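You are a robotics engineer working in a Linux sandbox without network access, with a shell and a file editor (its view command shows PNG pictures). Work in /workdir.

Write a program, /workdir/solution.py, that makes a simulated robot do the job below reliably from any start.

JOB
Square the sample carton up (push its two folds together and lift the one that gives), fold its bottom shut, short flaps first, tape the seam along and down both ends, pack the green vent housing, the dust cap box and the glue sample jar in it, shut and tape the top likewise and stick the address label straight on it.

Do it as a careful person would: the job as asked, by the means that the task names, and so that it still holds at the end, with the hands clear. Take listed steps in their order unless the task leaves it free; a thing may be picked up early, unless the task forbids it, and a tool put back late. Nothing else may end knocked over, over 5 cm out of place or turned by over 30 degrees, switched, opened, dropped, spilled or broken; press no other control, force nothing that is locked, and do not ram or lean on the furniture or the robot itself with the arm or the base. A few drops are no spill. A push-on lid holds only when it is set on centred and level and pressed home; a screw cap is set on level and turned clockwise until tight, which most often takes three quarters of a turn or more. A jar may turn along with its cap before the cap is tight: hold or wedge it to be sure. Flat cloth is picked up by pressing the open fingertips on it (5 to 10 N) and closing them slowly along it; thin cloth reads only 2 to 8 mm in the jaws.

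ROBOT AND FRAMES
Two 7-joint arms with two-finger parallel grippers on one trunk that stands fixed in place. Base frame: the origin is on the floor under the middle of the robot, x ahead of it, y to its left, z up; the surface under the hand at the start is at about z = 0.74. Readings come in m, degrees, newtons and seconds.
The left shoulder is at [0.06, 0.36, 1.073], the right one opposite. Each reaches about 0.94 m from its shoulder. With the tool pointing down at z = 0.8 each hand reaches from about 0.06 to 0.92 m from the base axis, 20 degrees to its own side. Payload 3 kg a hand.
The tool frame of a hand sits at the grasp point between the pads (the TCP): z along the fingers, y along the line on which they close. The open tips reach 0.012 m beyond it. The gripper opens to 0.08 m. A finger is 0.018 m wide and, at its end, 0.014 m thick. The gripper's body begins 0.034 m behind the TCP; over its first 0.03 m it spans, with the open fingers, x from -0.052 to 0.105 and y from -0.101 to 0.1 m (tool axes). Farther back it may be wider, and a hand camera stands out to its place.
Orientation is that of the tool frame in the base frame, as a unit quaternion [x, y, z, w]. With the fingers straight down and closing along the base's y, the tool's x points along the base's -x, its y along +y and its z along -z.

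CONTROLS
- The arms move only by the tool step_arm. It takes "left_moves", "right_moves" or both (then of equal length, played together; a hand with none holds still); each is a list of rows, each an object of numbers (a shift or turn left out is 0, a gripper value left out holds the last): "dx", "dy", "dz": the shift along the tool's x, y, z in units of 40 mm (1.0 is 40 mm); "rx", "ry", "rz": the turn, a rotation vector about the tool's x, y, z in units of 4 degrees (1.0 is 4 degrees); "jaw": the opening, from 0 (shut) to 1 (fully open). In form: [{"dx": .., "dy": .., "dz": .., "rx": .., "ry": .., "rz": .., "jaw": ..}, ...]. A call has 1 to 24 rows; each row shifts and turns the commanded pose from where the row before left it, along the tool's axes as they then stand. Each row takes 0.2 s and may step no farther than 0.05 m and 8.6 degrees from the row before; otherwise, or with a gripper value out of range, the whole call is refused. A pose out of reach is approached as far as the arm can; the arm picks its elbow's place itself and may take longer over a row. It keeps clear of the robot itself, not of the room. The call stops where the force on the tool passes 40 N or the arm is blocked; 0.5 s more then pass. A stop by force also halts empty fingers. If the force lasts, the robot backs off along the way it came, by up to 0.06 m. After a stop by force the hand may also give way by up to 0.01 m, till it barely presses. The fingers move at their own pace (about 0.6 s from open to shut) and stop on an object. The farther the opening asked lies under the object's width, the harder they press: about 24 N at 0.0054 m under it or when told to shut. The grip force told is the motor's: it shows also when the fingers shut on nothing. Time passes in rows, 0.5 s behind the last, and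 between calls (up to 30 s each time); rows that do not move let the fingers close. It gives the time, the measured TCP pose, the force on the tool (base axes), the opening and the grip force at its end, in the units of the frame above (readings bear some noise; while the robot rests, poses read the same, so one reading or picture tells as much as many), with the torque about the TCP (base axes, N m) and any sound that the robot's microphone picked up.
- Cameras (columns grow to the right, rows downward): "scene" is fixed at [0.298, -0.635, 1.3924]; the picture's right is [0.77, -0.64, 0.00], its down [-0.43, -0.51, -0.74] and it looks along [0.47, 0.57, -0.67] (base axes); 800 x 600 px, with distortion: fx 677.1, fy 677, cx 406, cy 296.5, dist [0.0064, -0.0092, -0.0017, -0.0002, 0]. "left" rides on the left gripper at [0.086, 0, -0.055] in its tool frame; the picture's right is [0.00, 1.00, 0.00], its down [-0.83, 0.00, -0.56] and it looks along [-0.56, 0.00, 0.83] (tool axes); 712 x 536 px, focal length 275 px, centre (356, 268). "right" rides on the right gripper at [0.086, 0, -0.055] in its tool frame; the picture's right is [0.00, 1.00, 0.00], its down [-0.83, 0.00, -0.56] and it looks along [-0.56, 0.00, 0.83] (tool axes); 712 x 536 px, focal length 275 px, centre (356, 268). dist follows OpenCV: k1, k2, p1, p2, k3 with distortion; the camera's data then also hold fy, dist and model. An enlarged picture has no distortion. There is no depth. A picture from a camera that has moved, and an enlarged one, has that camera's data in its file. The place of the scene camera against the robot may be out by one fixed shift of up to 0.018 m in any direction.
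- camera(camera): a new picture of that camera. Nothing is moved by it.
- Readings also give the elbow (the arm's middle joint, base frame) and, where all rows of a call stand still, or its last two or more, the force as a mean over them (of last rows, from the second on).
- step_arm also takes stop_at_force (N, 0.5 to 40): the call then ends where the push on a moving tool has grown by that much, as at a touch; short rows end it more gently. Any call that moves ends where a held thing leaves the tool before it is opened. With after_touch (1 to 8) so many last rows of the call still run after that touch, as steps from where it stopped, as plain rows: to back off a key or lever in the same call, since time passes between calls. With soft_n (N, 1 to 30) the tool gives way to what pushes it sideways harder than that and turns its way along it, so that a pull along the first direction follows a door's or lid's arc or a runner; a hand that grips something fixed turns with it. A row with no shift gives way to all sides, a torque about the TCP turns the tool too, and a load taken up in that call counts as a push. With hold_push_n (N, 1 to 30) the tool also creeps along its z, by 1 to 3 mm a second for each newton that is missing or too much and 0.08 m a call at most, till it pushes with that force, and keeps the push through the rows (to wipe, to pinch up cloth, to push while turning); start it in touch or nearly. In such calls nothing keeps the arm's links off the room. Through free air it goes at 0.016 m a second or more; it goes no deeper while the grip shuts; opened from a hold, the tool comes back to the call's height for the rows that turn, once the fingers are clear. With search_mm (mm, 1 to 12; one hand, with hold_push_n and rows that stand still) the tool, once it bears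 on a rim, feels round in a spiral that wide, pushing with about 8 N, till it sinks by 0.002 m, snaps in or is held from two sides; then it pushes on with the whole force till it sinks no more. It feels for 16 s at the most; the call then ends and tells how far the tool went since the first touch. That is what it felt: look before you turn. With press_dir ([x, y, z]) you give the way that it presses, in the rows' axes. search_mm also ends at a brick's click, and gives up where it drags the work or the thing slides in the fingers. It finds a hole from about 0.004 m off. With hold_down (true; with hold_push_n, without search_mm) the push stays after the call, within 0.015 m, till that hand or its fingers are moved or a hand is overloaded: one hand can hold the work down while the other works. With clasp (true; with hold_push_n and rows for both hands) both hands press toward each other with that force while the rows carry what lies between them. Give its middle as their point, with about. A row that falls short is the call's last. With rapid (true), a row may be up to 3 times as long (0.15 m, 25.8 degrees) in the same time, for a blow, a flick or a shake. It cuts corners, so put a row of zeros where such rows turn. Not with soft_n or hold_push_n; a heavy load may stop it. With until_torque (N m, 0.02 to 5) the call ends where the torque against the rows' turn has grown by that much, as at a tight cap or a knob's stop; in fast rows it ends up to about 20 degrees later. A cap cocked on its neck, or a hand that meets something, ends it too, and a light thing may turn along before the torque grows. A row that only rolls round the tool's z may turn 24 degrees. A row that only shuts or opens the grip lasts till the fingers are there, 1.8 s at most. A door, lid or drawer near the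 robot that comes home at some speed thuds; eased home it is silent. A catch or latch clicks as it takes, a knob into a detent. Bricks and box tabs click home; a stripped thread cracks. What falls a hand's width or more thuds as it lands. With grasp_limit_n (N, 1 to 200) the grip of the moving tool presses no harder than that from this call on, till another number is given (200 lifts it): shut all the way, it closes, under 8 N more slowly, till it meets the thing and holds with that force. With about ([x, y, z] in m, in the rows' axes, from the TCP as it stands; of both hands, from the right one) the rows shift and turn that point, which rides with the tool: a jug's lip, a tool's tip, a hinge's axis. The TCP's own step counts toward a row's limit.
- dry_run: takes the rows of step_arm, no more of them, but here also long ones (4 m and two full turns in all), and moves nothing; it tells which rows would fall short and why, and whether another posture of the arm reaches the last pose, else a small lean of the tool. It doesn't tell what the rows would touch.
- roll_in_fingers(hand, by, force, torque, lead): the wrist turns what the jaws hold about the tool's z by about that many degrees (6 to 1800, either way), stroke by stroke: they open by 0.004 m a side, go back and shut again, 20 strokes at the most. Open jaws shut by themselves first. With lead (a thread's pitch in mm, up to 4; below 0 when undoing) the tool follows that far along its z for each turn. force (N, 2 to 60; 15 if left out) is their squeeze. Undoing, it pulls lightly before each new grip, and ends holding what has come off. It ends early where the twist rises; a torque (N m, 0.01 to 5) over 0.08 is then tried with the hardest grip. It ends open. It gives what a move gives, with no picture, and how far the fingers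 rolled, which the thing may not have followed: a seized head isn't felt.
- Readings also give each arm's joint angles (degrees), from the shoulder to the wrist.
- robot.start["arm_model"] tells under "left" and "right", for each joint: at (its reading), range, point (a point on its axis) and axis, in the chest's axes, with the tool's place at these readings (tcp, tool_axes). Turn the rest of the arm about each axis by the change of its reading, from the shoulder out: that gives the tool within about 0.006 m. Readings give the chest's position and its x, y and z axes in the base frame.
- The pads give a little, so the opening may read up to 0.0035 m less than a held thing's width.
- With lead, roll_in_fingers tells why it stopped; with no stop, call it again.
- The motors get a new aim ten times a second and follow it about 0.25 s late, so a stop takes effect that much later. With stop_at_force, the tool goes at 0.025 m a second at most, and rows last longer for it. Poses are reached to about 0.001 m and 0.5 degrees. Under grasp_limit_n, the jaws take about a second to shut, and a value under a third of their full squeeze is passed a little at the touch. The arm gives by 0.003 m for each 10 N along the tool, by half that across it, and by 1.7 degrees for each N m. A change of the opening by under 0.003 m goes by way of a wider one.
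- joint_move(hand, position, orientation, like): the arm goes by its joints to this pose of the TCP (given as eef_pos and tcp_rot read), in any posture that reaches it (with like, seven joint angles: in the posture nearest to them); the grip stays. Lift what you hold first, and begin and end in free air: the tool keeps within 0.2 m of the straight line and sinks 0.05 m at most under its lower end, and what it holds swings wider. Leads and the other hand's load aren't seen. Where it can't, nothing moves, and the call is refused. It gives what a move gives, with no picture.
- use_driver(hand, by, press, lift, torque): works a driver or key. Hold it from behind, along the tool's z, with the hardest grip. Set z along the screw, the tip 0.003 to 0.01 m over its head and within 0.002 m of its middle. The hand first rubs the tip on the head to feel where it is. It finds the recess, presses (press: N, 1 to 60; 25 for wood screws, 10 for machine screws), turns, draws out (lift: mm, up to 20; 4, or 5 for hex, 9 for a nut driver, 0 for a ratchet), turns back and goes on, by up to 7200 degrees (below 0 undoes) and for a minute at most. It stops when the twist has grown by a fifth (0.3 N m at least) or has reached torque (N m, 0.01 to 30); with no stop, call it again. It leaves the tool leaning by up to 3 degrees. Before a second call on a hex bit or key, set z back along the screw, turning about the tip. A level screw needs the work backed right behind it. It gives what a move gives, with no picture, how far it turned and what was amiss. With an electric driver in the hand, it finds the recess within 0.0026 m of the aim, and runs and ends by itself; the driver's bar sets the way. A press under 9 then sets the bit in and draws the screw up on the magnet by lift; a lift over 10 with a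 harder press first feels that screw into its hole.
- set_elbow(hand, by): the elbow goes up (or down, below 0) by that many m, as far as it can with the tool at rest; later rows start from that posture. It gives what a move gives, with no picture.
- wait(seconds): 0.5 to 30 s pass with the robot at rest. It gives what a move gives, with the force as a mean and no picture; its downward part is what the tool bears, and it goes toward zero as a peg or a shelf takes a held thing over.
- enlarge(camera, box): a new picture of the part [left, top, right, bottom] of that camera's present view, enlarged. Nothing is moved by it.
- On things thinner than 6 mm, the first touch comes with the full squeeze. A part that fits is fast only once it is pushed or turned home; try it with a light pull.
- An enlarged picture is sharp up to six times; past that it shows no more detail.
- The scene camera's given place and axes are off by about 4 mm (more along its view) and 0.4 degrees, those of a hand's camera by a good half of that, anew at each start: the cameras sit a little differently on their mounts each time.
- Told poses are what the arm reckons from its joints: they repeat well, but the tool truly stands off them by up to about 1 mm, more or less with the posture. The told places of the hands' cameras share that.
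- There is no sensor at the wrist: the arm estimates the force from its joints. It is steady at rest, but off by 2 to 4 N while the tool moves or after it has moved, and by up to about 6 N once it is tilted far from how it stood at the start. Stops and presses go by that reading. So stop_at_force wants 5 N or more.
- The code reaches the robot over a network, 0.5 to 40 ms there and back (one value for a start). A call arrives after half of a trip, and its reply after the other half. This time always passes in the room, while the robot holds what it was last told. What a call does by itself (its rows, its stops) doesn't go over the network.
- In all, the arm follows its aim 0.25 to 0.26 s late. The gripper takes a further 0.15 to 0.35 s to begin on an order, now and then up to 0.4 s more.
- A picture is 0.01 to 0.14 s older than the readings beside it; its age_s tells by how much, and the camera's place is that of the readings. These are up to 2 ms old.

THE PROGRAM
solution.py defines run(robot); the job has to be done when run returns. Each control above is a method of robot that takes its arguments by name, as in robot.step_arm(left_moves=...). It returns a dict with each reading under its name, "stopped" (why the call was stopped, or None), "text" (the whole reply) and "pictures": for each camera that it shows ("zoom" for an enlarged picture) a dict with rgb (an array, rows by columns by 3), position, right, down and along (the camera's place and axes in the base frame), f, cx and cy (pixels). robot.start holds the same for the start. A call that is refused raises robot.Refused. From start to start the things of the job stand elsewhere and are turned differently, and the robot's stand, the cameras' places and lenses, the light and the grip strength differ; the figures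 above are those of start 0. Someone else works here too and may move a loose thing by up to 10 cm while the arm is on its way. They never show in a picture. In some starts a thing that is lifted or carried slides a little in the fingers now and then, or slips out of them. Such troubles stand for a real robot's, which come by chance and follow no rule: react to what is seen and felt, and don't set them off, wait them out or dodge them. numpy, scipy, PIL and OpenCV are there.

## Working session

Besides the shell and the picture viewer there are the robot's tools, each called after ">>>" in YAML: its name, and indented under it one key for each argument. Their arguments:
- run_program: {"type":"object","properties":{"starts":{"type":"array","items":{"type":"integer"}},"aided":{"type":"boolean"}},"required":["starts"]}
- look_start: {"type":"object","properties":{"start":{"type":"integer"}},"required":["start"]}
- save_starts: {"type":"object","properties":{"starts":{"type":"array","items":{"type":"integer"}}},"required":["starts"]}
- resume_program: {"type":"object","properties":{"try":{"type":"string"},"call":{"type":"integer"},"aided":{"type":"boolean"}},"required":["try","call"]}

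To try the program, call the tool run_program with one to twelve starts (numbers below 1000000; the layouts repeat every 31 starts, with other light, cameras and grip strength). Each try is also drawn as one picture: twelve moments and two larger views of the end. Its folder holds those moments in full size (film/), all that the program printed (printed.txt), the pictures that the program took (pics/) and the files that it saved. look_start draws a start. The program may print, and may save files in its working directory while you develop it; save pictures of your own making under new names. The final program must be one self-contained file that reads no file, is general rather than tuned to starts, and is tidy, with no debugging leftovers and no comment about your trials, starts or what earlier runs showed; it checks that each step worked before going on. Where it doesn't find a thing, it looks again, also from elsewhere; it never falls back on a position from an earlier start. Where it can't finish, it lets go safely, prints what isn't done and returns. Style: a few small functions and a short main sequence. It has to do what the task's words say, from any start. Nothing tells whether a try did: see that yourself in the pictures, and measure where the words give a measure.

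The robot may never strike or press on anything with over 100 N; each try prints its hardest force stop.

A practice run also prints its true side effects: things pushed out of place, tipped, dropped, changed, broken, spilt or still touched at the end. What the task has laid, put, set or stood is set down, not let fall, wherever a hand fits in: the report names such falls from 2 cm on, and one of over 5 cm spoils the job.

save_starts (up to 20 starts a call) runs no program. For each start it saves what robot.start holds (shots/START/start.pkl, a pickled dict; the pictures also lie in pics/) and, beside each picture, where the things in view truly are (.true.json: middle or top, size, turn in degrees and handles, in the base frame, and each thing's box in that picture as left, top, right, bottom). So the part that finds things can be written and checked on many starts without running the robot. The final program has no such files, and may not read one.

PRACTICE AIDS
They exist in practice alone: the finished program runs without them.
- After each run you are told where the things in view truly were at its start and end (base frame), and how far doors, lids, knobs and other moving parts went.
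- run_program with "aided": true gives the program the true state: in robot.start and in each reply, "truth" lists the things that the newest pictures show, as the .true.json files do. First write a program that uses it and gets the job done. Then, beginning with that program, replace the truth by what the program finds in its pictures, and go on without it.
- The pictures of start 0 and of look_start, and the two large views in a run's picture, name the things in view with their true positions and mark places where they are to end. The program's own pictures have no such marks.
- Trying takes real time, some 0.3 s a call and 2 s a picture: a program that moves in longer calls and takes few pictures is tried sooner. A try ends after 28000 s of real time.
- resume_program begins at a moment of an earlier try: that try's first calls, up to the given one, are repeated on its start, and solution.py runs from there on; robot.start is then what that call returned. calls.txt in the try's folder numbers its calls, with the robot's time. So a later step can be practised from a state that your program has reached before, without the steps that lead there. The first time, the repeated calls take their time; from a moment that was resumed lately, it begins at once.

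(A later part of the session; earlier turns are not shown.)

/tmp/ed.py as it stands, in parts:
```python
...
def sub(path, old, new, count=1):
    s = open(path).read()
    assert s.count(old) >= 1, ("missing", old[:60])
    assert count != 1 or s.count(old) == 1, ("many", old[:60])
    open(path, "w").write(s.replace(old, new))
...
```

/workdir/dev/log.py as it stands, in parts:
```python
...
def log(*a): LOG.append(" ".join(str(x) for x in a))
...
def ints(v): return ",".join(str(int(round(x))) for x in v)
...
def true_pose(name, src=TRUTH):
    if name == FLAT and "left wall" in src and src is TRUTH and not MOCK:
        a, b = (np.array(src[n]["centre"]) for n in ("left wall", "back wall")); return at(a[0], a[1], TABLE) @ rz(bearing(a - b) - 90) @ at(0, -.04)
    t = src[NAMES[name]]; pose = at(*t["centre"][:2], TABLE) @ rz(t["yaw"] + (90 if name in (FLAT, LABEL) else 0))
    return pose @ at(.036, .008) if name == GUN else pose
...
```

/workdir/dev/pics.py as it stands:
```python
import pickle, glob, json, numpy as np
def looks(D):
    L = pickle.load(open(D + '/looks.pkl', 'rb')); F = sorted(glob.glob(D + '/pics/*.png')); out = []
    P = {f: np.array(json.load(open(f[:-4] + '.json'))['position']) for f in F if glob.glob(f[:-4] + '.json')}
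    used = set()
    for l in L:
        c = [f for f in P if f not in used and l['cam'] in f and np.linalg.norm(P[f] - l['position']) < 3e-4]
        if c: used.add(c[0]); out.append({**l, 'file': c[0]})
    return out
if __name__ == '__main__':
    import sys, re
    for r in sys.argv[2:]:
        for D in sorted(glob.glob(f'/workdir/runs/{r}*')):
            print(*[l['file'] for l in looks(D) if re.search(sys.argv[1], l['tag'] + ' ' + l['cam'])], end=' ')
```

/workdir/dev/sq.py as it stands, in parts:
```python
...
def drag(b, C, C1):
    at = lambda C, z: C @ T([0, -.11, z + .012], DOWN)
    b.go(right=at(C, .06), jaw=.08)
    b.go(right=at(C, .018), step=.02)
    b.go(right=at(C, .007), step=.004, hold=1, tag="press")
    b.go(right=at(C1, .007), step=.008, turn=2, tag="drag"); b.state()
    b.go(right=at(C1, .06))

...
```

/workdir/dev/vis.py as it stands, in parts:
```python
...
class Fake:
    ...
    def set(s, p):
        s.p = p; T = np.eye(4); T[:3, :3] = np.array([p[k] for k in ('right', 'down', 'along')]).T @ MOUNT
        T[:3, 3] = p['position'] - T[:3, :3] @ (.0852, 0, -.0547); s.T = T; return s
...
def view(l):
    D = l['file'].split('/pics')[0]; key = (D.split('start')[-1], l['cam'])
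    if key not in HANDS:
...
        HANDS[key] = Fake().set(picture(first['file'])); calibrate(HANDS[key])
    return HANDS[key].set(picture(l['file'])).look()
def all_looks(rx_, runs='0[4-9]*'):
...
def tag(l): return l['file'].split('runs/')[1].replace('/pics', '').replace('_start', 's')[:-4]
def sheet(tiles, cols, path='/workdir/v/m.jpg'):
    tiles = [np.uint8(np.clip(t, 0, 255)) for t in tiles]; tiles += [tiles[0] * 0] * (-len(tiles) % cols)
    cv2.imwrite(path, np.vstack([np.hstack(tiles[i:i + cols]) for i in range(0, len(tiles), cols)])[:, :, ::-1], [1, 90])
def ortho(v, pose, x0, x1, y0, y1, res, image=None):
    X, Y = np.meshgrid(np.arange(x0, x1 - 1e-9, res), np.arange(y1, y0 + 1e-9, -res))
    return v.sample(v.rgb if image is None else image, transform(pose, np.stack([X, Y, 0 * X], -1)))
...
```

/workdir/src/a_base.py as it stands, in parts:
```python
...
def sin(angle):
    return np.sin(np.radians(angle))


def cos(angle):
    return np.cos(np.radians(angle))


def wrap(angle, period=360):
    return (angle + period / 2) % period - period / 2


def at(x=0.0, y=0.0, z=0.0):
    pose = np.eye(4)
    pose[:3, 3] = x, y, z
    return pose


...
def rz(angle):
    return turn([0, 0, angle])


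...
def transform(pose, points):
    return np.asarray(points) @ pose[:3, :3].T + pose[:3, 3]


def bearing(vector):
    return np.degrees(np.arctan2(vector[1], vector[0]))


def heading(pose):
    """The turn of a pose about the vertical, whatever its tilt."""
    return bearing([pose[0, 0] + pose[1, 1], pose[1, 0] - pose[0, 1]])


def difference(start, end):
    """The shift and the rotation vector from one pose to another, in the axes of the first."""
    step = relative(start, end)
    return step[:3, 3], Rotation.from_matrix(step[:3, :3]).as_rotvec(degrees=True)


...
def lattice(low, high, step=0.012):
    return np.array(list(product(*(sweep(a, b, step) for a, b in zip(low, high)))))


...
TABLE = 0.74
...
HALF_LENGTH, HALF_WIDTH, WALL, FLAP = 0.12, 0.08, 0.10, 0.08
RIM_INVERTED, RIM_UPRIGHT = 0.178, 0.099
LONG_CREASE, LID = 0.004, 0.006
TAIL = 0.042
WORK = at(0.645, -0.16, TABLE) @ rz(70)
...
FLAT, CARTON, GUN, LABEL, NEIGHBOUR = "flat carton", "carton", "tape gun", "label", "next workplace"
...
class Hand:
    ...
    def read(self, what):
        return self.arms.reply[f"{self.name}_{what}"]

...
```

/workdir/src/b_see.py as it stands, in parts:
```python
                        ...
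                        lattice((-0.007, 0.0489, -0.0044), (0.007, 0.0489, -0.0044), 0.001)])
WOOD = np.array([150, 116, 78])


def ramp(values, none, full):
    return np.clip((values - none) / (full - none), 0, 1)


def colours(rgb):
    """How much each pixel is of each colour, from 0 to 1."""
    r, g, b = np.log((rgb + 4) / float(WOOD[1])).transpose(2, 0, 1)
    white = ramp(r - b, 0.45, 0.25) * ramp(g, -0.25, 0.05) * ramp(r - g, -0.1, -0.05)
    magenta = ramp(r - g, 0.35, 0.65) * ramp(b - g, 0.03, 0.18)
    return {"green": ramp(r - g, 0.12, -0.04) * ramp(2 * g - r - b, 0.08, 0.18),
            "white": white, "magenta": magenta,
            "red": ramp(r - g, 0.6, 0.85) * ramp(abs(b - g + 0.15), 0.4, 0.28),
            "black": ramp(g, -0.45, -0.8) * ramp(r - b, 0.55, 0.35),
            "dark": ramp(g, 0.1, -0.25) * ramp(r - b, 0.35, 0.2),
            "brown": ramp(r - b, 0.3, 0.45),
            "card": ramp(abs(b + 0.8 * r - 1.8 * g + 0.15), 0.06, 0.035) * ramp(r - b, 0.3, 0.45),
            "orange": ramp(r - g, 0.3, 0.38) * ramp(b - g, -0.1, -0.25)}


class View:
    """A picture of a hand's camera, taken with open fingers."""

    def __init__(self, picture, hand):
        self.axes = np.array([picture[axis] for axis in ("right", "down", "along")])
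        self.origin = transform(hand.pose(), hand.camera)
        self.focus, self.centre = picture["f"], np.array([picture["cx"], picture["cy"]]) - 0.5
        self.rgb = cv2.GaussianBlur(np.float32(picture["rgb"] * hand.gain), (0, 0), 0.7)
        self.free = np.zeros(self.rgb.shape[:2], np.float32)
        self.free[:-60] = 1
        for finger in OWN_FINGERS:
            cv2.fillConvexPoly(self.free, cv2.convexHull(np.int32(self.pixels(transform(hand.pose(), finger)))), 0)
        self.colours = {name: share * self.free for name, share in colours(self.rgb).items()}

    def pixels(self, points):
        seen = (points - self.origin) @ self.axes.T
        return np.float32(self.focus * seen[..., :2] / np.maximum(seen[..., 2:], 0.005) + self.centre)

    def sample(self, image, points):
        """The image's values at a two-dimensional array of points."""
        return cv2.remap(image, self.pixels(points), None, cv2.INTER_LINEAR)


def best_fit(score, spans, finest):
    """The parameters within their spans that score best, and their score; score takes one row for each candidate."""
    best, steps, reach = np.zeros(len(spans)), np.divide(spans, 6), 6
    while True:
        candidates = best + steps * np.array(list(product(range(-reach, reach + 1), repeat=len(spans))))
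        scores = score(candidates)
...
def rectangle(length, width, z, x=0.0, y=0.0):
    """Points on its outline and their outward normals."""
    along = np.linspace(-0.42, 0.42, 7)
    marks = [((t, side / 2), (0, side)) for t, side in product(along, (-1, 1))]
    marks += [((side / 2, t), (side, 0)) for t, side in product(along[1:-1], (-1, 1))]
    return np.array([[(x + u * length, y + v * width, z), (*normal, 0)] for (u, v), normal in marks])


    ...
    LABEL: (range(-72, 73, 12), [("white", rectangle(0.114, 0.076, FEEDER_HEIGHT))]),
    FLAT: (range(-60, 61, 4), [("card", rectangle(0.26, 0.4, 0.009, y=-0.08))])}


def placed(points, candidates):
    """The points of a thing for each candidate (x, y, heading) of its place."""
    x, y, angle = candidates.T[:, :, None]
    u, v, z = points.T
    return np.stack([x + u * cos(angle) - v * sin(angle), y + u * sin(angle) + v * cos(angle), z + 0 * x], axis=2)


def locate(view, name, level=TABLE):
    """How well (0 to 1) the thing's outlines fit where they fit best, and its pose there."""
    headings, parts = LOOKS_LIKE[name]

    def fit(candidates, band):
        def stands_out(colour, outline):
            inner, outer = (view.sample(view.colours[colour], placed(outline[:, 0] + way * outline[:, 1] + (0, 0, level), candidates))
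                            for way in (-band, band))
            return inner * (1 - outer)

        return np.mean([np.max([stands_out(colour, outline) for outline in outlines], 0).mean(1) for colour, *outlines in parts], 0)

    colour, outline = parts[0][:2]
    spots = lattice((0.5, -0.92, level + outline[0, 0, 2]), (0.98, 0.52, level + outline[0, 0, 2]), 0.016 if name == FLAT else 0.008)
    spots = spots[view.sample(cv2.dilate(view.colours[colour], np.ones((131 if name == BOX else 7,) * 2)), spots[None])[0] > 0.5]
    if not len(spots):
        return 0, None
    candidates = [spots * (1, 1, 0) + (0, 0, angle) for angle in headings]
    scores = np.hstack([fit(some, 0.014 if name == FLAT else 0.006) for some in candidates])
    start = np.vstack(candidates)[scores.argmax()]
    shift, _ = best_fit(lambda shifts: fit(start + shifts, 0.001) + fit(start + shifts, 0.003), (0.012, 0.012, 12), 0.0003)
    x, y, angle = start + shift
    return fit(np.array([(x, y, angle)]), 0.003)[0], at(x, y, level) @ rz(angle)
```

```bash
cd /workdir && sed -n 330,630p src/c_job.py; cat dev/vis.py dev/t_loc.py dev/ed.py
```

```text
    arms.both(outside, (0.148, 0.072), (0.178, 0.057))
    arms.both(outside, (0.178, 0.057), jaw=OPEN)
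    arms.both(push, *zip(sweep(0, 158, 6)))
    arms.wait(9)
    arms.both(push, *zip(sweep(150, 60, 10)))
    arms.both(outside, (0.148, 0.112))


def fold_long_flaps(arms, carton, rim):
    def push(side, angle, rise=0.0):
        radius, tilt = np.interp(angle, [-72, -50, 0, 90], [0.08, 0.066, 0.05, 0.038]), np.interp(angle, [-48, 0, 60], [33, 10, 22])
        return on_flap(side, carton @ at(z=rim + LONG_CREASE + rise) @ rz(-90), HALF_WIDTH, angle, radius, tilt)

    first = -72 if rim == RIM_UPRIGHT else -24
    arms.travel(push, (first, 0.07), TABLE + rim + 0.12, jaw=OPEN)
    arms.both(push, *zip(sweep(first, 88, 6)), step=0.025)
    arms.wait(5)
    arms.both(push, *zip(sweep(80, 20, 10)), (20, 0.06))


def fold_shut(arms, bench, rim):
    fold_short_flaps(arms, bench[CARTON], rim)
    check_short_flaps(arms, rim)
    fold_long_flaps(arms, bench[CARTON], rim)


def flare(arms):
    """Bends the long top flaps outward to let a hand in."""
    def pull(side, angle, rise=0.0):
        crease = WORK @ at(z=RIM_UPRIGHT + LONG_CREASE + rise) @ rz(-90)
        return on_flap(side, crease, HALF_WIDTH, angle, 0.06, np.interp(angle, [-60, 0], [0, 12]), pad=True)

    arms.travel(pull, (12, 0.05), TABLE + 0.23, jaw=OPEN)
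    arms.both(pull, *zip(sweep(12, -88, 6)), step=0.02)
    arms.wait(7)
    arms.both(pull, *zip(sweep(-80, -20, 10)), (-20, 0.06))


def turn_over(arms, bench):
    """Clasps the carton by its long walls and rolls it end over end onto its taped bottom."""
    carton = find_carton(arms, bench, RIM_INVERTED, shut=True)

    def clasp(side, z, half, tilt, roll=0):
        edge = 0.009 * np.clip((90 - tilt) / 10, -1, 1)
        return carton @ at(0, 0.018, z) @ rz(-90) @ ry(roll) @ at(0, side * half, edge) @ abreast(side, tilt, edge)

    arms.travel(clasp, (0.26, 0.15, 20), jaw=0.06)
    arms.both(clasp, (0.19, 0.12, 70), (0.108, 0.1, 75))
    arms.both(clasp, (0.108, 0.077, 75), step=0.005, hold=1)
    require((arms.left.lag() - arms.right.lag()) @ carton[:3, 0] > 0.004, "the carton is not between the hands")
    arms.both(clasp, *((0.2, 0.077, 90, roll) for roll in sweep(0, 180, 6)), (0.12, 0.077, 118, 180), (0.09, 0.077, 118, 180), step=0.02)
    arms.both(clasp, (0.075, 0.077, 118, 180), step=0.005, hold=1)
    arms.both(clasp, (0.08, 0.1, 118, 180), step=0.008)
    arms.both(clasp, (0.24, 0.11, 110, 180), *((0.24, 0.12, 90, roll) for roll in sweep(180, 0, 45)), (0.26, 0.14, 20))
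    bench[CARTON] = carton @ at(0, 0.036)
    bring_to_work(arms, bench, RIM_UPRIGHT)


# Taping

GUN_WAYPOINT = at(0.65, -0.52, 1.0) @ DOWN
CREEP = 0.0004  # how far the gun sinks in the fingers for each degree that it is twisted in them


class Roller:
    """The roller of the gun in the right hand; its places are y (along the seam) and z from the middle of the lid."""

    def __init__(self, hand, lid):
        self.hand, self.lid, self.length = hand, lid, 0.1805

    def pose(self, y, z, lean=0, twist=0, x=0.0):
        """The hand's pose when the gun leans forward and is twisted in the fingers, which give like a spring."""
        grip = self.lid @ at(x, y, z) @ rx(-lean) @ at(-0.002, -0.0325, self.length)
        return grip @ ry(90) @ rz(180) @ ry(-GUN_LEAN) @ rz(twist)

    def go(self, *stations, step=0.006):
        """Moves the roller; tells whether tape was heard coming off the roll."""
        self.hand.arms.heard = ""
        self.hand.move(*(self.pose(*station) for station in stations), step=step, hold=2)
        return "rip" in self.hand.arms.heard

    def felt(self):
        """Where the roller really is."""
        return relative(self.lid, self.hand.pose() @ relative(self.pose(0, 0), self.lid))[1:3, 3]


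def handy_place(hand, gun):
    """Where the gun has to lie for the hand to reach its grip."""
    return hand.within_reach(at(z=0.01) @ gun @ GUN_GRIP) @ np.linalg.inv(at(z=0.01) @ GUN_GRIP)


def slide_gun(hand, start, end):
    """Shifts the gun along the table by the end of its handle."""
    hold = at(-0.059) @ GUN_GRIP
    if not near(start, end, 0.001, 1):
        hand.move(at(z=0.05) @ start @ hold, start @ hold, jaw=0.055, step=0.02, hold=2)
        hand.grip(0)
        hand.move(end @ hold, step=0.008, hold=1)
        hand.grip(0.055)
        hand.move(at(z=0.1) @ hand.aim)


def take_gun(arms, bench):
    """Lifts the gun; gives the place where it lay."""
    hand, home = arms.right, None
    for _ in range(5):
        hand.travel(hand.within_reach(bench[GUN] @ at(z=0.16) @ GUN_GRIP), jaw=OPEN)
        if not near(bench[GUN], find(arms, bench, GUN, hand), 0.015, 8):
            continue
        gun, home = bench[GUN], bench[GUN] if home is None else home
        if hand.reach_to_spare(gun @ GUN_GRIP) < 0.003:
            bench[GUN] = handy_place(hand, gun)
            slide_gun(hand, gun, bench[GUN])
            continue
        hand.move(at(z=0.05) @ gun @ GUN_GRIP, gun @ GUN_GRIP, jaw=0.055, step=0.02, hold=2)
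        if abs(hand.grip(0) - 0.022) < 0.005:
            hand.move(at(z=0.1) @ hand.aim, step=0.02)
            return home
        hand.grip(0.055)
    raise Failed("could not grasp the tape gun")


def put_gun_back(arms, bench, home):
    hand, grip = arms.right, bench[GUN] @ GUN_GRIP
    hand.move(GUN_WAYPOINT, at(z=0.07) @ grip)
    hand.move(at(z=0.012) @ grip, step=0.02)
    hand.move(at(z=-0.001) @ grip, step=0.004, hold=2)
    hand.grip(0.055)
    hand.move(at(z=0.1) @ grip)
    slide_gun(hand, bench[GUN], home)
    bench[GUN] = home


def hold_down(hand, place):
    """Presses both fingertips on the long flaps and makes sure that these lie shut."""
    pose = place @ abreast(1, 30, -0.008)
    hand.move(at(z=0.045) @ pose)
    hand.move(at(z=-0.012) @ pose, step=0.007, hold=2)
    require(abs(hand.pose()[2, 3] - pose[2, 3]) < 0.006, "the long flaps do not lie shut")


def tape_far_end(roller):
    """Straightens the gun against the long wall and rolls up the far end wall; a weak grip takes more twist to press."""
    hand, lean = roller.hand, -12
    hand.move(GUN_WAYPOINT, roller.pose(-0.11, -0.03, x=-0.18))
    require_held(hand, GUN)
    hand.settle()
    hand.move(roller.pose(-0.1, -0.03, x=-0.15), roller.pose(-0.1, -0.03, x=-0.112), step=0.006, hold=2)
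    hand.move(roller.pose(-0.1, -0.03, x=-0.125), roller.pose(-0.16, -TAIL, x=-0.12), roller.pose(-0.155, -TAIL), step=0.03)
    roller.go((-0.144, -TAIL, lean), (-0.131, -TAIL, lean), step=0.004)
    y = roller.felt()[0] + 0.005
    least = np.interp(hand.read("gripper_force"), [17, 20, 25, 30], [16, 11, 6, 3])
    for x, twist in ((0, least), (-0.008, least + 4), (0.008, least + 4)):
        laid = roller.go((y - 0.008, -TAIL, lean, 0, x), *((y, -TAIL, lean, part, x) for part in sweep(0, twist, 2)),
                         *((y, -0.008, lean, part, x) for part in sweep(twist, 0, 3)))
        roller.length += CREEP * twist
        if laid:
            return
    raise Failed("the tape does not take")


def tape_top(roller, holder):
    roller.go((-0.14, 0, -12), (-0.135, 0.028, -10), (-0.11, 0.028, -8), (-0.11, 0.008, -8))
    roller.length += roller.felt()[1] - 0.0125
    require(roller.go((-0.11, 0.009, -8), (-0.06, 0.009, -8)) and roller.hand.read("opening") < 0.025, "the roller sticks on the top")
    holder.move(at(z=0.055) @ holder.aim, step=0.01)
    hold_down(holder, roller.lid @ at(0.066, 0.04) @ rz(-90))
    along = ((y, np.interp(y, [-0.06, 0.04, 0.12], [-8, 0, 32])) for y in sweep(-0.06, 0.118, 0.006))
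    require(roller.go(*((y, 0.009 - lean / 30000, lean) for y, lean in along)), "no tape comes off the roll")


def tape_near_end(roller):
    """Rolls down the near end wall, pushing nearly along the handle, and tips the blade onto the tape."""
    steep = np.interp(roller.hand.read("gripper_force"), [17, 26], [92, 74])
    over_edge = ((0.124 + 0.016 * sin(a), 0.012 * cos(a), np.interp(a, [0, 90], [32, steep])) for a in sweep(0, 90, 10))
    roller.go(*over_edge, (0.14, -0.008, steep))
    roller.hand.settle()
    roller.go((0.131, -0.008, steep), step=0.003)
    y = roller.felt()[0] - 0.004
    require(roller.go((y, -0.008, steep), (y - 0.001, -TAIL, steep)), "no tape is laid on the near end")
    for lean in (60, 50, 44, 40, 36, 33, 30):
        roller.go(*((y, -TAIL, part, np.interp(part, [45, 70], [-4, 0])) for part in sweep(steep, lean)), step=0.015)
        steep, cut = lean, "snap" in roller.hand.arms.heard
        if cut:
            break
    roller.go((y + 0.005, -TAIL, lean), (0.165, -TAIL, lean))
    require(cut, "the tape is not cut")


def tape_seam(arms, bench, rim):
    left, right = arms.hands
    lid = bench[CARTON] @ at(z=rim + LID)
    roller = Roller(right, lid)
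    right.park()
    left.travel(lid @ at(0, 0.065, 0.085) @ abreast(1, 30, -0.008), lid[2, 3] + 0.1, jaw=OPEN)
    hold_down(left, lid @ at(0, 0.065))
    home = take_gun(arms, bench)
    tape_far_end(roller)
    tape_top(roller, left)
    tape_near_end(roller)
    left.move(at(z=0.05) @ left.aim, at(0, 0.12, 0.15) @ left.aim, step=0.02)
    right.move(roller.pose(0.165, -0.02, 25), roller.pose(0.16, 0.04, 5), roller.pose(0.04, 0.04, x=-0.06), roller.pose(0, 0.04, x=-0.18))
    put_gun_back(arms, bench, home)
    check_tape(arms, lid)


# The label; its pose has +x from the free end toward the feeder

def by_tab(label, peeled, pitch, skew):
    """The pinch on the label's free end when that is bent up by pitch and a further length is peeled off."""
    return label @ at(peeled - 0.019) @ ry(pitch) @ at(-0.031 - peeled) @ rz(-skew) @ ry(-90) @ rz(-90) @ DOWN


def pinch_skew(hand, label):
    """The least slant of the pinch that keeps the wrist bent and the hand clear of the carton."""
    bend = heading(label) - bearing(label[:3, 3] - hand.shoulder)
    return np.clip(bend - np.clip(bend, np.interp(label[1, 3], [0.05, 0.15], [13, 20]), np.interp(label[1, 3], [0, 0.05], [15, 45])), -24, 43)


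def peel_label(arms, bench):
    hand = arms.left
    for _ in range(3):
        hand.travel(viewpoint(transform(bench[LABEL], (0, 0, FEEDER_HEIGHT)), -30, 0.22, 40), jaw=OPEN)
        label = find(arms, bench, LABEL, hand) @ at(z=FEEDER_HEIGHT)
        skew = pinch_skew(hand, label)
        grasp = by_tab(label, 0, 35, skew)
        around = at(*label[:3, :3] @ (-0.006, 0, -0.01)) @ grasp
        hand.travel(at(*label[:3, :3] @ (-0.028, 0, 0.006)) @ around, TABLE + 0.24, jaw=0.04)
        hand.move(around, step=0.008)
        hand.move(grasp, jaw=0, step=0.003, hold=4)
        hand.move(by_tab(label, 0, 50, skew), by_tab(label, 0.12, 50, skew), step=0.006)
        if label_in_hand(hand, label):
            return skew
        hand.grip(OPEN)
    raise Failed("could not peel the label off")


def stick_label(arms, bench):
    carton = find_carton(arms, bench, RIM_UPRIGHT, shut=True)
    label = carton @ at(0.036, 0.024, RIM_UPRIGHT + LID) @ rz(-90)
    left, right = arms.hands

    def dab(x, y, z):
        return label @ at(x, y, z + 0.007) @ rz(-30) @ ry(34) @ rz(-150) @ DOWN @ at(z=-TIP)

    right.park()
    skew = peel_label(arms, bench)
    left.travel(by_tab(label @ at(0.034, 0, 0.09), 0, 45, skew), TABLE + 0.26)
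    left.move(by_tab(label @ at(0.034, 0, 0.065), 0, 45, skew), by_tab(label @ at(0.016, 0, 0.038), 0, 45, skew),
              by_tab(label @ at(z=0.002), 0, 57 + skew / 10, skew), step=0.005)
    right.travel(at(0, -0.08, 0.04) @ dab(0.046, -0.014, 0.012), TABLE + 0.2, jaw=0)
    right.move(dab(0.046, -0.014, 0.012), step=0.02)
    right.move(dab(0.046, -0.014, -0.006), step=0.004, hold=3)
    left.grip(0.02)
    free = at(*label[:3, :3] @ (-0.006, 0, 0.01)) @ left.aim
    left.move(free, at(*label[:3, :3] @ (-0.045, 0, 0)) @ free, step=0.003)
    left.move(at(*label[:3, :3] @ (-0.08, 0.1, 0.1)) @ free)
    left.park()
    for x, y in ((0, -0.018), (-0.038, -0.018), (-0.038, 0.018), (0, 0.018), (0.038, 0.018)):
        right.move(at(z=0.018) @ right.aim, dab(x, y, 0.012), dab(x, y, -0.006), step=0.006, hold=3)
    right.move(at(z=0.03) @ right.aim, step=0.01)
    check_label(arms, label)


# The job

def let_go(arms):
    arms.play({hand: [hand.aim] for hand in arms.hands}, jaw=OPEN)


def attempt(step, arms, *arguments):
    return step(arms, *arguments)


def run(robot):
    arms, bench = Arms(robot), {}
    steps = [("find the things", lambda: survey(arms, bench)),
             ("clear the work area", lambda: clear_work_area(arms, bench)),
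             ("square the carton up", lambda: square_up(arms, bench)),
             ("fold the bottom", lambda: fold_shut(arms, bench, RIM_INVERTED)),
             ("tape the bottom", lambda: tape_seam(arms, bench, RIM_INVERTED)),
             ("turn the carton over", lambda: turn_over(arms, bench)),
             ("pack the goods", lambda: pack(arms, bench)),
             ("fold the top", lambda: fold_shut(arms, bench, RIM_UPRIGHT)),
             ("tape the top", lambda: tape_seam(arms, bench, RIM_UPRIGHT)),
             ("stick the label on", lambda: stick_label(arms, bench))]
    steps = choose(steps, arms, bench)
    try:
        while steps:
            begin(steps[0][0], arms, bench)
            steps[0][1]()
            steps.pop(0)
        for hand in arms.hands:
            hand.park()
    except (Failed, robot.Refused) as trouble:
        print(f"Stopped: {trouble}. Not done: {', '.join(name for name, _ in steps)}.")
        failed(arms)
# offline harness: exec this; gives looks(), view(look), Fake
import sys, json, glob, pickle, re, time
sys.path.insert(0, '/workdir/dev')
from pics import looks
for f in ('src/a_base.py', 'src/b_see.py', 'src/c_job.py', 'dev/log.py'): exec(open('/workdir/' + f).read())
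def picture(path):
    p = {k: (np.array(v) if isinstance(v, list) else v) for k, v in json.load(open(path[:-4] + '.json')).items()}
    p['rgb'] = cv2.imread(path)[:, :, ::-1].copy(); return p
MOUNT = np.array([[0, 1, 0], [-.8269, 0, -.5623], [-.5623, 0, .8269]]); MOUNT /= np.linalg.norm(MOUNT, axis=1)[:, None]
class Fake:
    def __init__(s): s.camera, s.gain = CAMERA, 1.0
    def set(s, p):
        s.p = p; T = np.eye(4); T[:3, :3] = np.array([p[k] for k in ('right', 'down', 'along')]).T @ MOUNT
        T[:3, 3] = p['position'] - T[:3, :3] @ (.0852, 0, -.0547); s.T = T; return s
    def pose(s): return s.T
    def look(s): return View(s.p, s)
HANDS = {}
def view(l):
    D = l['file'].split('/pics')[0]; key = (D.split('start')[-1], l['cam'])
    if key not in HANDS:
        first = next(k for E in sorted(glob.glob(f'/workdir/runs/*_start{key[0]}')) if glob.glob(E + '/looks.pkl') for k in looks(E) if k['cam'] == l['cam'] and re.search('survey|calibrate', k['tag']))
        HANDS[key] = Fake().set(picture(first['file'])); calibrate(HANDS[key])
    return HANDS[key].set(picture(l['file'])).look()
def all_looks(rx_, runs='0[4-9]*'):
    return [l for D in sorted(glob.glob(f'/workdir/runs/{runs}')) if glob.glob(D + '/looks.pkl') for l in looks(D) if l['cam'] != 'scene' and re.search(rx_, l['tag'] + ' ' + l['cam'])]
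def tag(l): return l['file'].split('runs/')[1].replace('/pics', '').replace('_start', 's')[:-4]
def sheet(tiles, cols, path='/workdir/v/m.jpg'):
    tiles = [np.uint8(np.clip(t, 0, 255)) for t in tiles]; tiles += [tiles[0] * 0] * (-len(tiles) % cols)
    cv2.imwrite(path, np.vstack([np.hstack(tiles[i:i + cols]) for i in range(0, len(tiles), cols)])[:, :, ::-1], [1, 90])
def ortho(v, pose, x0, x1, y0, y1, res, image=None):
    X, Y = np.meshgrid(np.arange(x0, x1 - 1e-9, res), np.arange(y1, y0 + 1e-9, -res))
    return v.sample(v.rgb if image is None else image, transform(pose, np.stack([X, Y, 0 * X], -1)))
def grid(im,x0,y1,res,g):
    im=np.ascontiguousarray(im)
    for x in np.arange(-.5,.5,g):
        for y in np.arange(-.5,.5,g): cv2.circle(im,(int(round((x-x0)/res)),int(round((y1-y)/res))),2 if abs(x)+abs(y)<1e-6 else 0,(0,255,255),-1)
    return im
import os
if os.path.exists('/workdir/v/m.jpg'): os.remove('/workdir/v/m.jpg')
exec(open('/workdir/dev/vis.py').read())
def visible(v,n,T):
    P=np.vstack([o[:,0] for c,*os in LOOKS_LIKE[n][1] for o in os[:1]]); return v.sample(v.free,transform(T,P)[None]).mean()
R={n:[] for n in LOOKS_LIKE}; t0=time.time(); last={}
for l in all_looks(sys.argv[1],sys.argv[2]):
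    v=view(l)
    for n in (sys.argv[3].split(',') if len(sys.argv)>3 else LOOKS_LIKE):
        n=globals().get(n,n); tr=l['truth']
        if n==FLAT and not re.search('survey|drag',l['tag']): continue
        if NAMES[n] in tr and tr[NAMES[n]]['centre'][2]<.82: T=true_pose(n,tr); vis=visible(v,n,T)
        else: T=None; vis=0
        s,p=locate(v,n); e=np.full(3,999.)
        if p is not None and T is not None: d=difference(T,p); e=np.r_[d[0][:2]*1000, 0 if n==JAR else wrap(heading(p)-heading(T),180)]
        R[n].append((vis,s,e,tag(l)))
for n,r in R.items():
    if not r: continue
    ok=lambda x: np.hypot(*x[2][:2])<6 and abs(x[2][2])<4
    g=[x for x in r if x[0]>.97]; E=np.array([x[2] for x in g if ok(x)])
    print(n,'full',len(g),'ok',len(E),'mean',E.mean(0).round(1),'sd',E.std(0).round(1),'max',abs(E).max(0).round(1))
    print('   lowest full',[(round(float(x[1]),2),bool(ok(x)),x[3]) for x in sorted(g,key=lambda x:x[1])[:4]])
    print('   highest wrong',[(round(float(x[1]),2),ints(x[2]),round(float(x[0]),1),x[3]) for x in sorted([x for x in r if not ok(x)],key=lambda x:-x[1])[:4]])
print(time.time()-t0)
import sys
def sub(path, old, new, count=1):
    s = open(path).read()
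    assert s.count(old) >= 1, ("missing", old[:60])
    assert count != 1 or s.count(old) == 1, ("many", old[:60])
    open(path, "w").write(s.replace(old, new))
A, B, C = "/workdir/src/a_base.py", "/workdir/src/b_see.py", "/workdir/src/c_job.py"
def fn(path, name, new):
    import re
    s = open(path).read()
    m = re.search(rf"^def {name}\(.*?(?=\n\n\n|\Z)", s, re.S | re.M)
    assert m, name
    open(path, "w").write(s[:m.start()] + new.strip("\n") + s[m.end():])
```

```bash
cd /workdir && cat > /tmp/a.py <<'E'
exec(open('/workdir/dev/vis.py').read())
L=all_looks('survey','047*')
print(len(L))
t=[]
for l in L:
    g=tag(l)
    if re.search(r's(32|35|42)/002_left|s(31|33|37)/00[13]_right',g): t.append(cv2.resize(view(l).rgb,(534,402))); print(g)
sheet(t[:9],3)
import collections
print(collections.Counter(l['tag'] for l in all_looks('.')))
E
python3 /tmp/a.py
```

```text
48
047s31/003_right
047s32/002_left
047s33/003_right
047s35/002_left
047s37/003_right
047s42/002_left
Counter({'survey': 96, 'find<pick_up': 38, 'find<drag_into_place': 29, 'find_carton<bring_to_work': 28, 'check_short_flaps<fold_shut': 22, 'find<set_aside': 18, 'find<take_gun': 17, 'check_tape<tape_seam': 16, 'gun<_go2': 16, 'tape gun': 12, 'label': 12, 'check_packed<pack_one': 12, 'vent housing': 11, 'dust cap box': 11, 'glue jar': 11, 'flat carton': 11, 'find_carton<turn_over': 8, 'find<slide_free': 8, 'find_carton<stick_label': 6, 'find<peel_label': 3, 'label_in_hand<peel_label': 3, 'check_label<stick_label': 3, '': 2, 'gun': 2, 'gun<tape_top': 1})
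```

View /workdir/v/m.jpg

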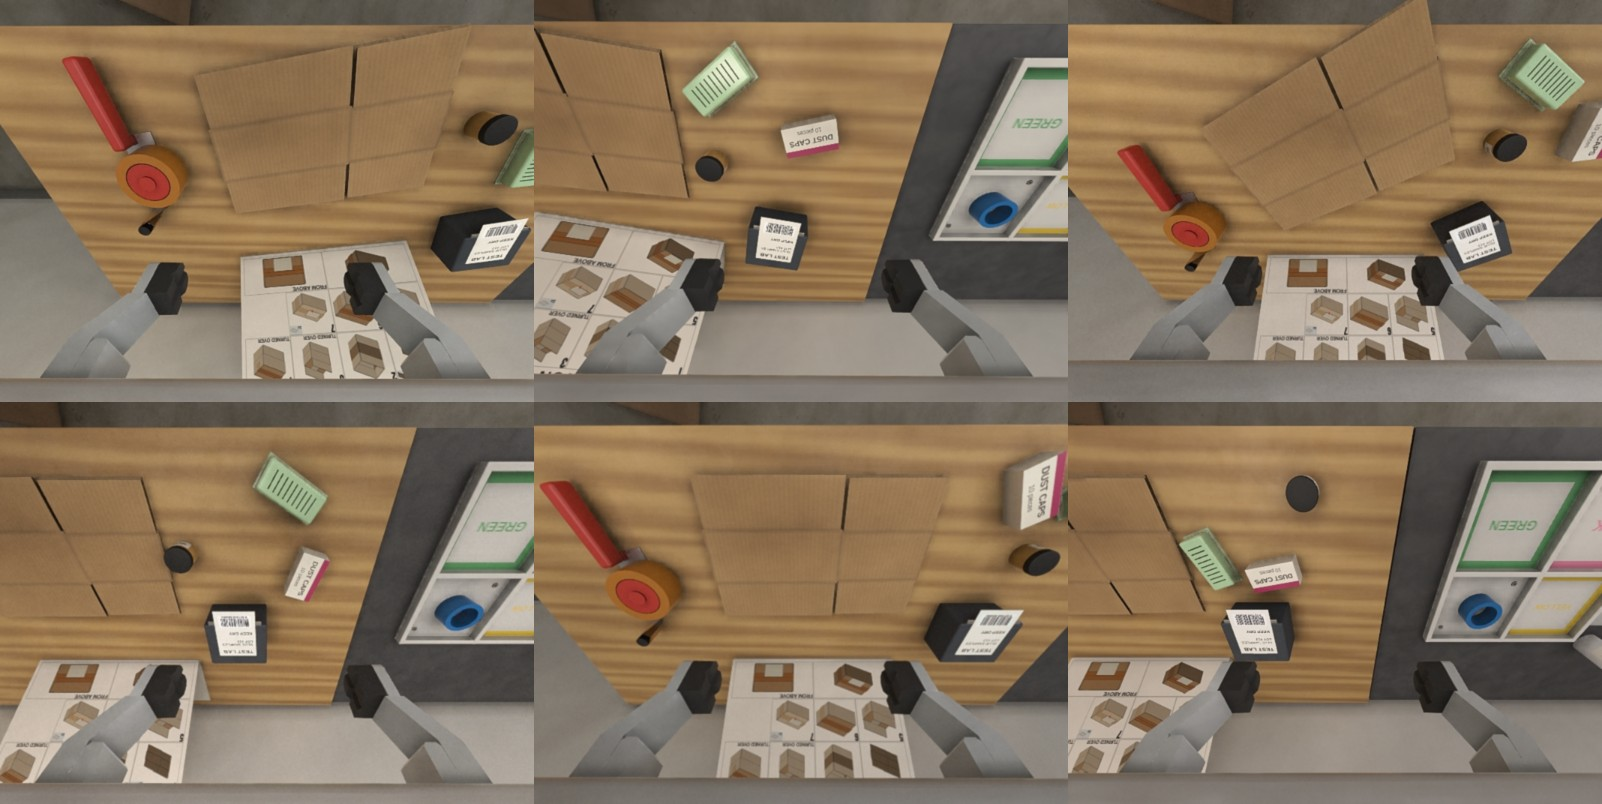

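```bash
cd /workdir && cat > /tmp/a.py <<'E'
exec(open('/workdir/dev/vis.py').read())
L=[l for l in all_looks('survey right|drag.* right','0[456]*') if 'sample carton' in l['truth']]
seen=set(); t=[]
for l in L:
    g=tag(l); key=(g.split('s')[1].split('/')[0], 'drag' in l['tag'])
    if key in seen or key[0] not in ('31','34','36','38','40','45','51','65'): continue
    seen.add(key); v=view(l); T=true_pose(FLAT,l['truth'])@at(z=.0095)
    r,g_,b=np.log(cv2.GaussianBlur(v.rgb,(0,0),2.5)+4).transpose(2,0,1)
    c=b+.8*r-1.8*g_
    o=ortho(v,T,-.17,.17,-.32,.16,.0016); m=ortho(v,T,-.17,.17,-.32,.16,.0016,np.float32(c))
    X,Y=np.meshgrid(np.arange(-.17,.17-1e-9,.0016),np.arange(.16,-.32+1e-9,-.0016)); ins=(abs(X)<.12)&(abs(Y+.08)<.19); out=((abs(X)>.14)|(abs(Y+.08)>.21))&(o[...,0]>1.5*o[...,2])
    print(g,np.percentile(m[ins],[5,50,95]).round(3),np.percentile(m[out],[5,50,95]).round(3))
    t.append(np.vstack([o,np.dstack([ramp(m,-.26,-.12)*255]*3)]))
sheet(t[:7],7)
E
python3 /tmp/a.py
```

```text
047s31/003_right [-0.18  -0.172 -0.16 ] [-0.244 -0.208 -0.164]
047s34/003_right [-0.178 -0.17  -0.16 ] [-0.241 -0.212 -0.164]
047s36/003_right [-0.176 -0.167 -0.156] [-0.418 -0.212 -0.155]
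047s38/003_right [-0.173 -0.161 -0.148] [-0.238 -0.2   -0.158]
047s40/003_right [-0.177 -0.171 -0.162] [-0.241 -0.212 -0.162]
057s45/003_right [-0.174 -0.167 -0.157] [-0.237 -0.206 -0.161]
057s45/023_right [-0.178 -0.169 -0.159] [-0.247 -0.22  -0.177]
057s51/003_right [-0.179 -0.174 -0.166] [-0.238 -0.21  -0.161]
057s51/044_right [-0.18  -0.174 -0.164] [-0.241 -0.214 -0.175]
060s65/003_right [-0.173 -0.165 -0.154] [-0.242 -0.21  -0.162]
```

View /workdir/v/m.jpg

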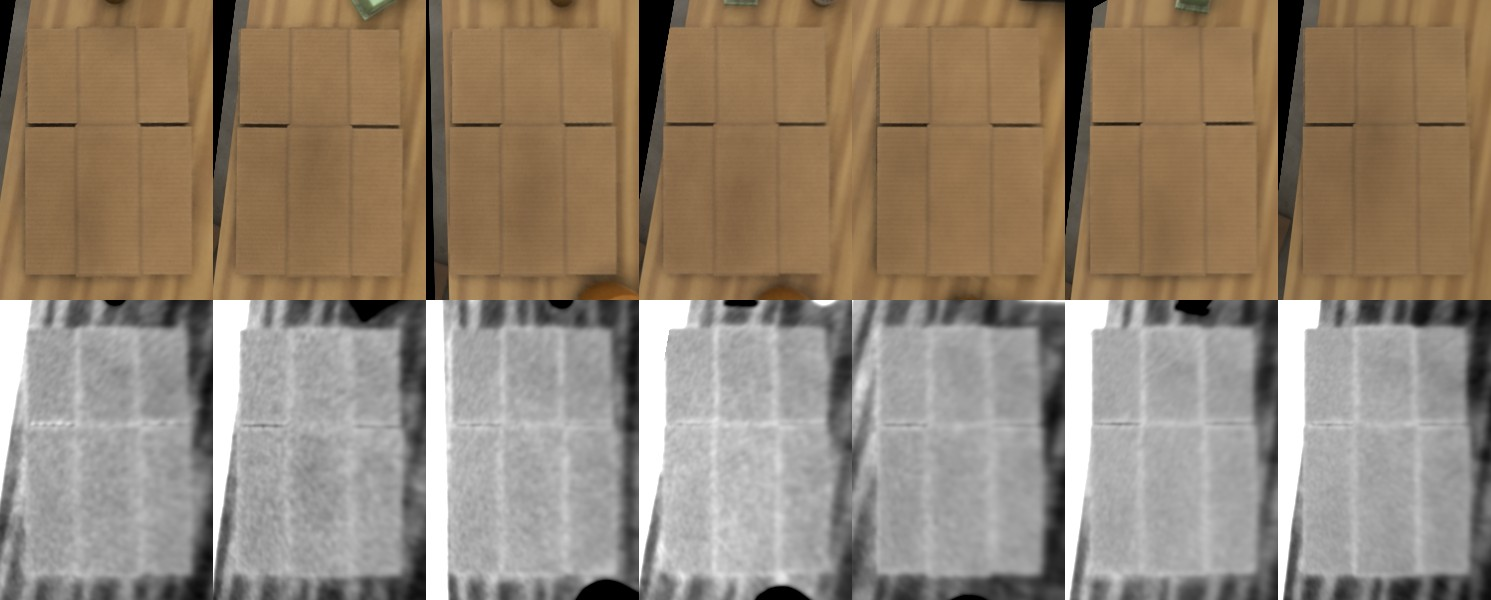

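```bash
cd /workdir && cat > /tmp/a.py <<'E'
exec(open('/workdir/dev/vis.py').read())
L=all_looks('find_carton','070*')
t=[]
for l in L:
    print(tag(l),l['tag']); t.append(cv2.resize(view(l).rgb[20:420,100:612],(384,300)))
sheet(t,4)
print({k:{a:b for a,b in v.items() if a in('centre','size','yaw','now','tilt')} for k,v in L[0]['truth'].items() if 'wall' in k or 'carton' in k})
E
python3 /tmp/a.py
```

```text
070s45/141_left find_carton<turn_over
070s45/142_right find_carton<turn_over
070s45/155_left find_carton<bring_to_work
070s45/156_right find_carton<bring_to_work
070s45/241_left find_carton<bring_to_work
070s45/242_right find_carton<bring_to_work
070s45/313_left find_carton<stick_label
070s45/314_right find_carton<stick_label
{'sample carton': {'centre': [0.616, -0.236, 0.871], 'size': [0.24, 0.101, 0.004], 'yaw': -19.0, 'tilt': 90}, 'back wall': {'centre': [0.674, -0.083, 0.871], 'now': 91.4}, 'left wall': {'centre': [0.53, -0.119, 0.871], 'now': 88.6}, 'right wall': {'centre': [0.76, -0.2, 0.871], 'now': 88.6}}
```

View /workdir/v/m.jpg

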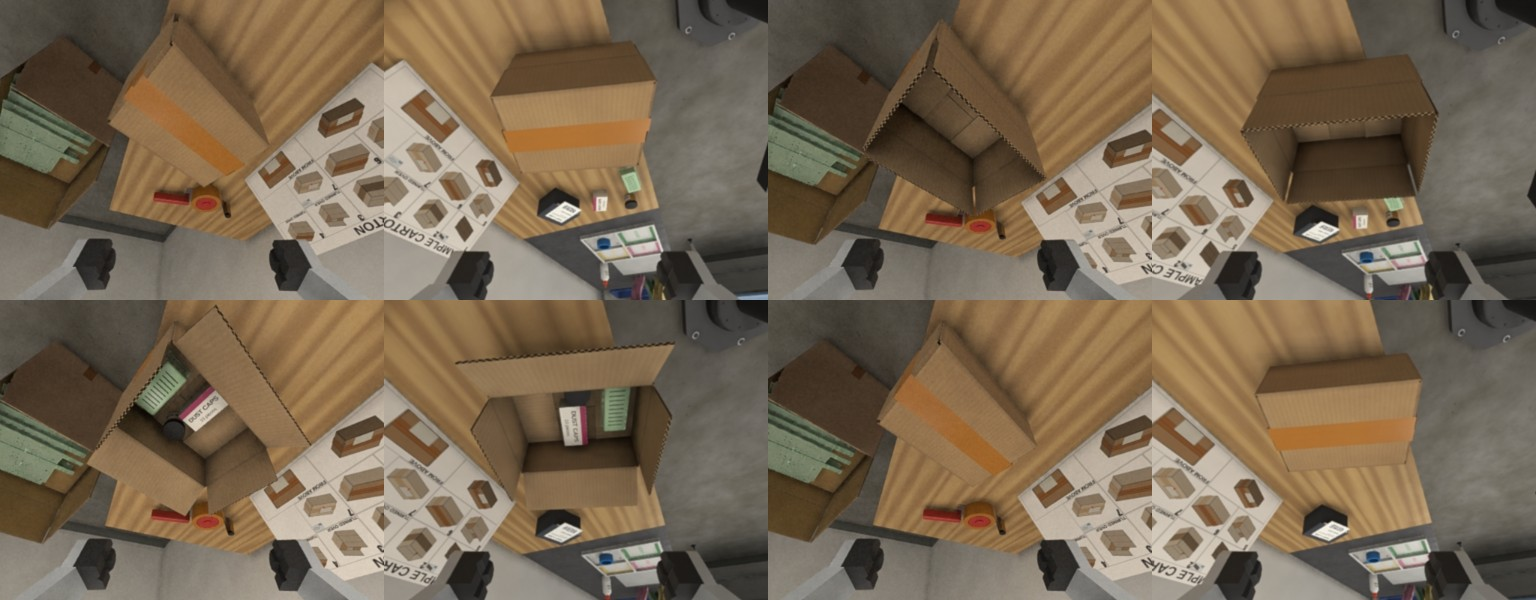

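```bash
cd /workdir && cat >> src/b_see.py <<'E'
def wire(*corners):
    """Points along a chain of corners, each paired with a point a little farther along."""
    lines = [np.linspace(a, b, 3 + int(np.linalg.norm(np.subtract(b, a)) / 0.016)) for a, b in zip(corners, corners[1:])]
    return np.vstack([np.stack([line[1:-1], line[2:]], axis=1) for line in lines])


def mirrored(points, *axes):
    for axis in axes:
        points = np.vstack([points, points * (1 - 2 * np.eye(3)[axis])])
    return points


def flat_edges():
    outline = wire((0, 0.12, 0.008), (0.128, 0.12, 0.008), (0.131, -0.28, 0.008), (0, -0.28, 0.008))
    creases = wire((0.047, 0.12, 0.009), (0.047, -0.04, 0.009)), wire((0.051, -0.28, 0.009), (0.051, -0.04, 0.009), (0, -0.04, 0.009))
    return mirrored(np.vstack([outline, *creases, *[wire((0.05, -0.04, 0.008), (0.13, -0.04, 0.008))] * 5]), 0)


def carton_edges(rim, flap):
    """The standing carton with its long flaps bent inward by an angle; at SHUT it is taped."""
    x, y, crease = HALF_WIDTH + 0.002, HALF_LENGTH + 0.002, rim + LONG_CREASE
    body = [wire((x, 0, 0), (x, y, 0), (0, y, 0)), wire((x, y, 0), (x, y, crease), (x, 0, crease))]
    if flap == SHUT:
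        top = [wire((x, y, crease), (0, y, crease)), wire((TAPE / 2, 0, rim + LID), (TAPE / 2, y, rim + LID))]
    else:
        tip, height = x - FLAP * sin(flap), crease + FLAP * cos(flap)
        top = [wire((x, y, rim), (x, y, rim + FLAP), (0, y, rim + FLAP)), wire((x, y, crease), (tip, y - 0.004, height), (tip, 0, height))]
    return mirrored(np.vstack(body + top), 0, 1)


def fit_edges(views, edges, guess, spans):
    """How well a wire frame lies on the pictures' edges where it fits best, and its pose there."""
    def fit(shifts, blur):
        points, onward = (placed(edges[:, i] + (0, 0, TABLE), origin + shifts) for i in (0, 1))
        return np.mean([view.edge_along(points, onward, blur).mean(1) for view in views], 0)

    origin = np.r_[guess[:2, 3], heading(guess)]
    shifts = lattice(np.negative(spans) / (1, 1, 500), np.divide(spans, (1, 1, 500)), 0.008) * (1, 1, 500)
    scores = np.hstack([fit(some, 3) for some in np.array_split(shifts, 12)])
    options = [(start, *best_fit(lambda more: fit(start + more, 1.2), (0.009, 0.009, 4.5), 0.0004)) for start in shifts[scores.argsort()[-3:]]]
    start, more, score = max(options, key=lambda option: option[2])
    x, y, angle = origin + start + more
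    return score, at(x, y, TABLE) @ rz(angle)
E
python3 - <<'E'
exec(open('/workdir/dev/ed.py').read())
sub(B,'''        return cv2.remap(image, self.pixels(points), None, cv2.INTER_LINEAR)
''','''        return cv2.remap(image, self.pixels(points), None, cv2.INTER_LINEAR)

    def edge_along(self, points, onward, blur):
        """How clearly (up to 1) an edge runs from each of the points toward its onward point."""
        u, v = np.moveaxis(self.pixels(onward) - self.pixels(points), 2, 0)
        seen = self.sample(cv2.GaussianBlur(self.edges, (0, 0), blur), points)
        return (seen[..., 0] * (v * v - u * u) - seen[..., 1] * 2 * u * v) / (u * u + v * v + 0.1)
''')
sub(B,'''colours(self.rgb).items()}
''','''colours(self.rgb).items()}
        self.edges = edge_field(self.rgb) * self.free[..., None]
''')
sub(B,'''class View:''','''def edge_field(rgb):
    """The colour gradient with its angle doubled, so that its sign drops out, and its length levelled off at 1."""
    smooth = cv2.GaussianBlur(np.log(rgb + 12), (0, 0), 0.9)
    du, dv = (cv2.Sobel(smooth, -1, *order) / 8 for order in ((1, 0), (0, 1)))
    return np.dstack([(du * du - dv * dv).sum(2), (2 * du * dv).sum(2)]) / ((du * du + dv * dv).sum(2, keepdims=True) + KNEE ** 2)


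class View:''')
sub(B,'WOOD = np.array([150, 116, 78])','WOOD = np.array([150, 116, 78])\nKNEE = 0.05')
sub(B,'''ramp(g, -0.45, -0.8) * ramp(r - b, 0.55, 0.35),''','''ramp(g, -0.45, -0.8) * ramp(abs(r - b), 0.55, 0.35),''')
sub(B,'''            "card": ramp(abs(b + 0.8 * r - 1.8 * g + 0.15), 0.06, 0.035) * ramp(r - b, 0.3, 0.45),\n''','')
sub(B,''',
    FLAT: (range(-60, 61, 4), [("card", rectangle(0.26, 0.4, 0.009, y=-0.08))])}''','}')
sub(B,'0.016 if name == FLAT else 0.008','0.008'); sub(B,'0.014 if name == FLAT else 0.006','0.006')
sub(A,'TAIL = 0.042','UPRIGHT, FLARED, SHUT = 0, -51, 90\nTAPE, TAIL = 0.048, 0.042')
E
cat > dev/t_edge.py <<'E'
exec(open('/workdir/dev/vis.py').read())
if len(sys.argv)>3: exec(sys.argv[3])
def true_carton(tr,guess):
    c=lambda n: np.array(tr[n]["centre"]); m=(c("left wall")+c("right wall"))/2; d=c("left wall")-c("right wall")
    return at(m[0],m[1],TABLE)@rz(heading(guess)+wrap(bearing(d)-90-heading(guess),180))
def err(T,p): d=difference(T,p); return np.r_[d[0][:2]*1000,d[1][2]]
t0=time.time(); R={}
if sys.argv[1]=='flat':
    for l in all_looks('(survey|drag).* right',sys.argv[2]):
        if 'sample carton' not in l['truth']: continue
        T=true_pose(FLAT,l['truth']); v=view(l)
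        if v.sample(v.free,transform(T,flat_edges()[:,0])[None]).mean()<.8: continue
        s,p=fit_edges([v],flat_edges(),at(.69,-.22),(.14,.23,50)); R.setdefault(l['tag'],[]).append((s,err(T,p),tag(l)))
else:
    L=all_looks('find_carton',sys.argv[2]); rng=np.random.default_rng(0)
    for a,b in zip(L[::2],L[1::2]):
        tr={**a['truth'],**b['truth']}; T=true_carton(tr,WORK@rz(-30)); rim=RIM_INVERTED if tr['left wall']['centre'][2]>.83 else RIM_UPRIGHT
        flap=SHUT if 'bring' not in a['tag'] else FLARED if rim==RIM_UPRIGHT and min(tr[k]['now'] for k in tr if 'top flap' in k)<-20 else UPRIGHT
        s,p=fit_edges([view(a),view(b)],carton_edges(rim,flap),T@at(*rng.uniform(-.05,.05,2))@rz(rng.uniform(-10,10)),(.11,.11,24))
        R.setdefault((rim,flap),[]).append((s,err(T,p),tag(a)))
for k,r in R.items():
    ok=lambda x: np.hypot(*x[1][:2])<6 and abs(x[1][2])<3
    E=np.array([x[1] for x in r if ok(x)]).reshape(-1,3); S=[x[0] for x in r if ok(x)] or [0]
    print(k,len(E),'/',len(r),'score %.2f-%.2f'%(min(S),max(S)),'mean',E.mean(0).round(1),'sd',E.std(0).round(1),'wrong',[(round(float(x[0]),2),ints(x[1]),x[2]) for x in r if not ok(x)][:4])
print(time.time()-t0)
E
python3 dev/t_edge.py flat '0[456]7*'; python3 dev/t_edge.py carton '0[4-9]*'
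```

```text
survey 17 / 17 score 0.42-0.47 mean [ 0.8 -1.3  0.1] sd [2.1 1.8 0.5] wrong []
find<drag_into_place 8 / 8 score 0.41-0.47 mean [-1.7 -2.4  0.2] sd [1.6 0.8 0.3] wrong []
47.204596281051636
(0.178, 0) 8 / 8 score 0.42-0.45 mean [-0.4  1.5 -0.1] sd [0.8 1.1 0.2] wrong []
(0.178, 90) 4 / 4 score 0.36-0.37 mean [ 0.9  1.2 -0. ] sd [0.9 0.7 0.1] wrong []
(0.099, 0) 3 / 3 score 0.41-0.44 mean [ 0.5 -0.7  0.4] sd [0.5 0.9 0.5] wrong []
(0.099, -51) 3 / 3 score 0.42-0.43 mean [ 1.5 -1.   0.6] sd [0.5 0.4 0.2] wrong []
(0.099, 90) 3 / 3 score 0.37-0.38 mean [0.8 0.2 0.2] sd [0.7 0.3 0.1] wrong []
24.467342615127563
```

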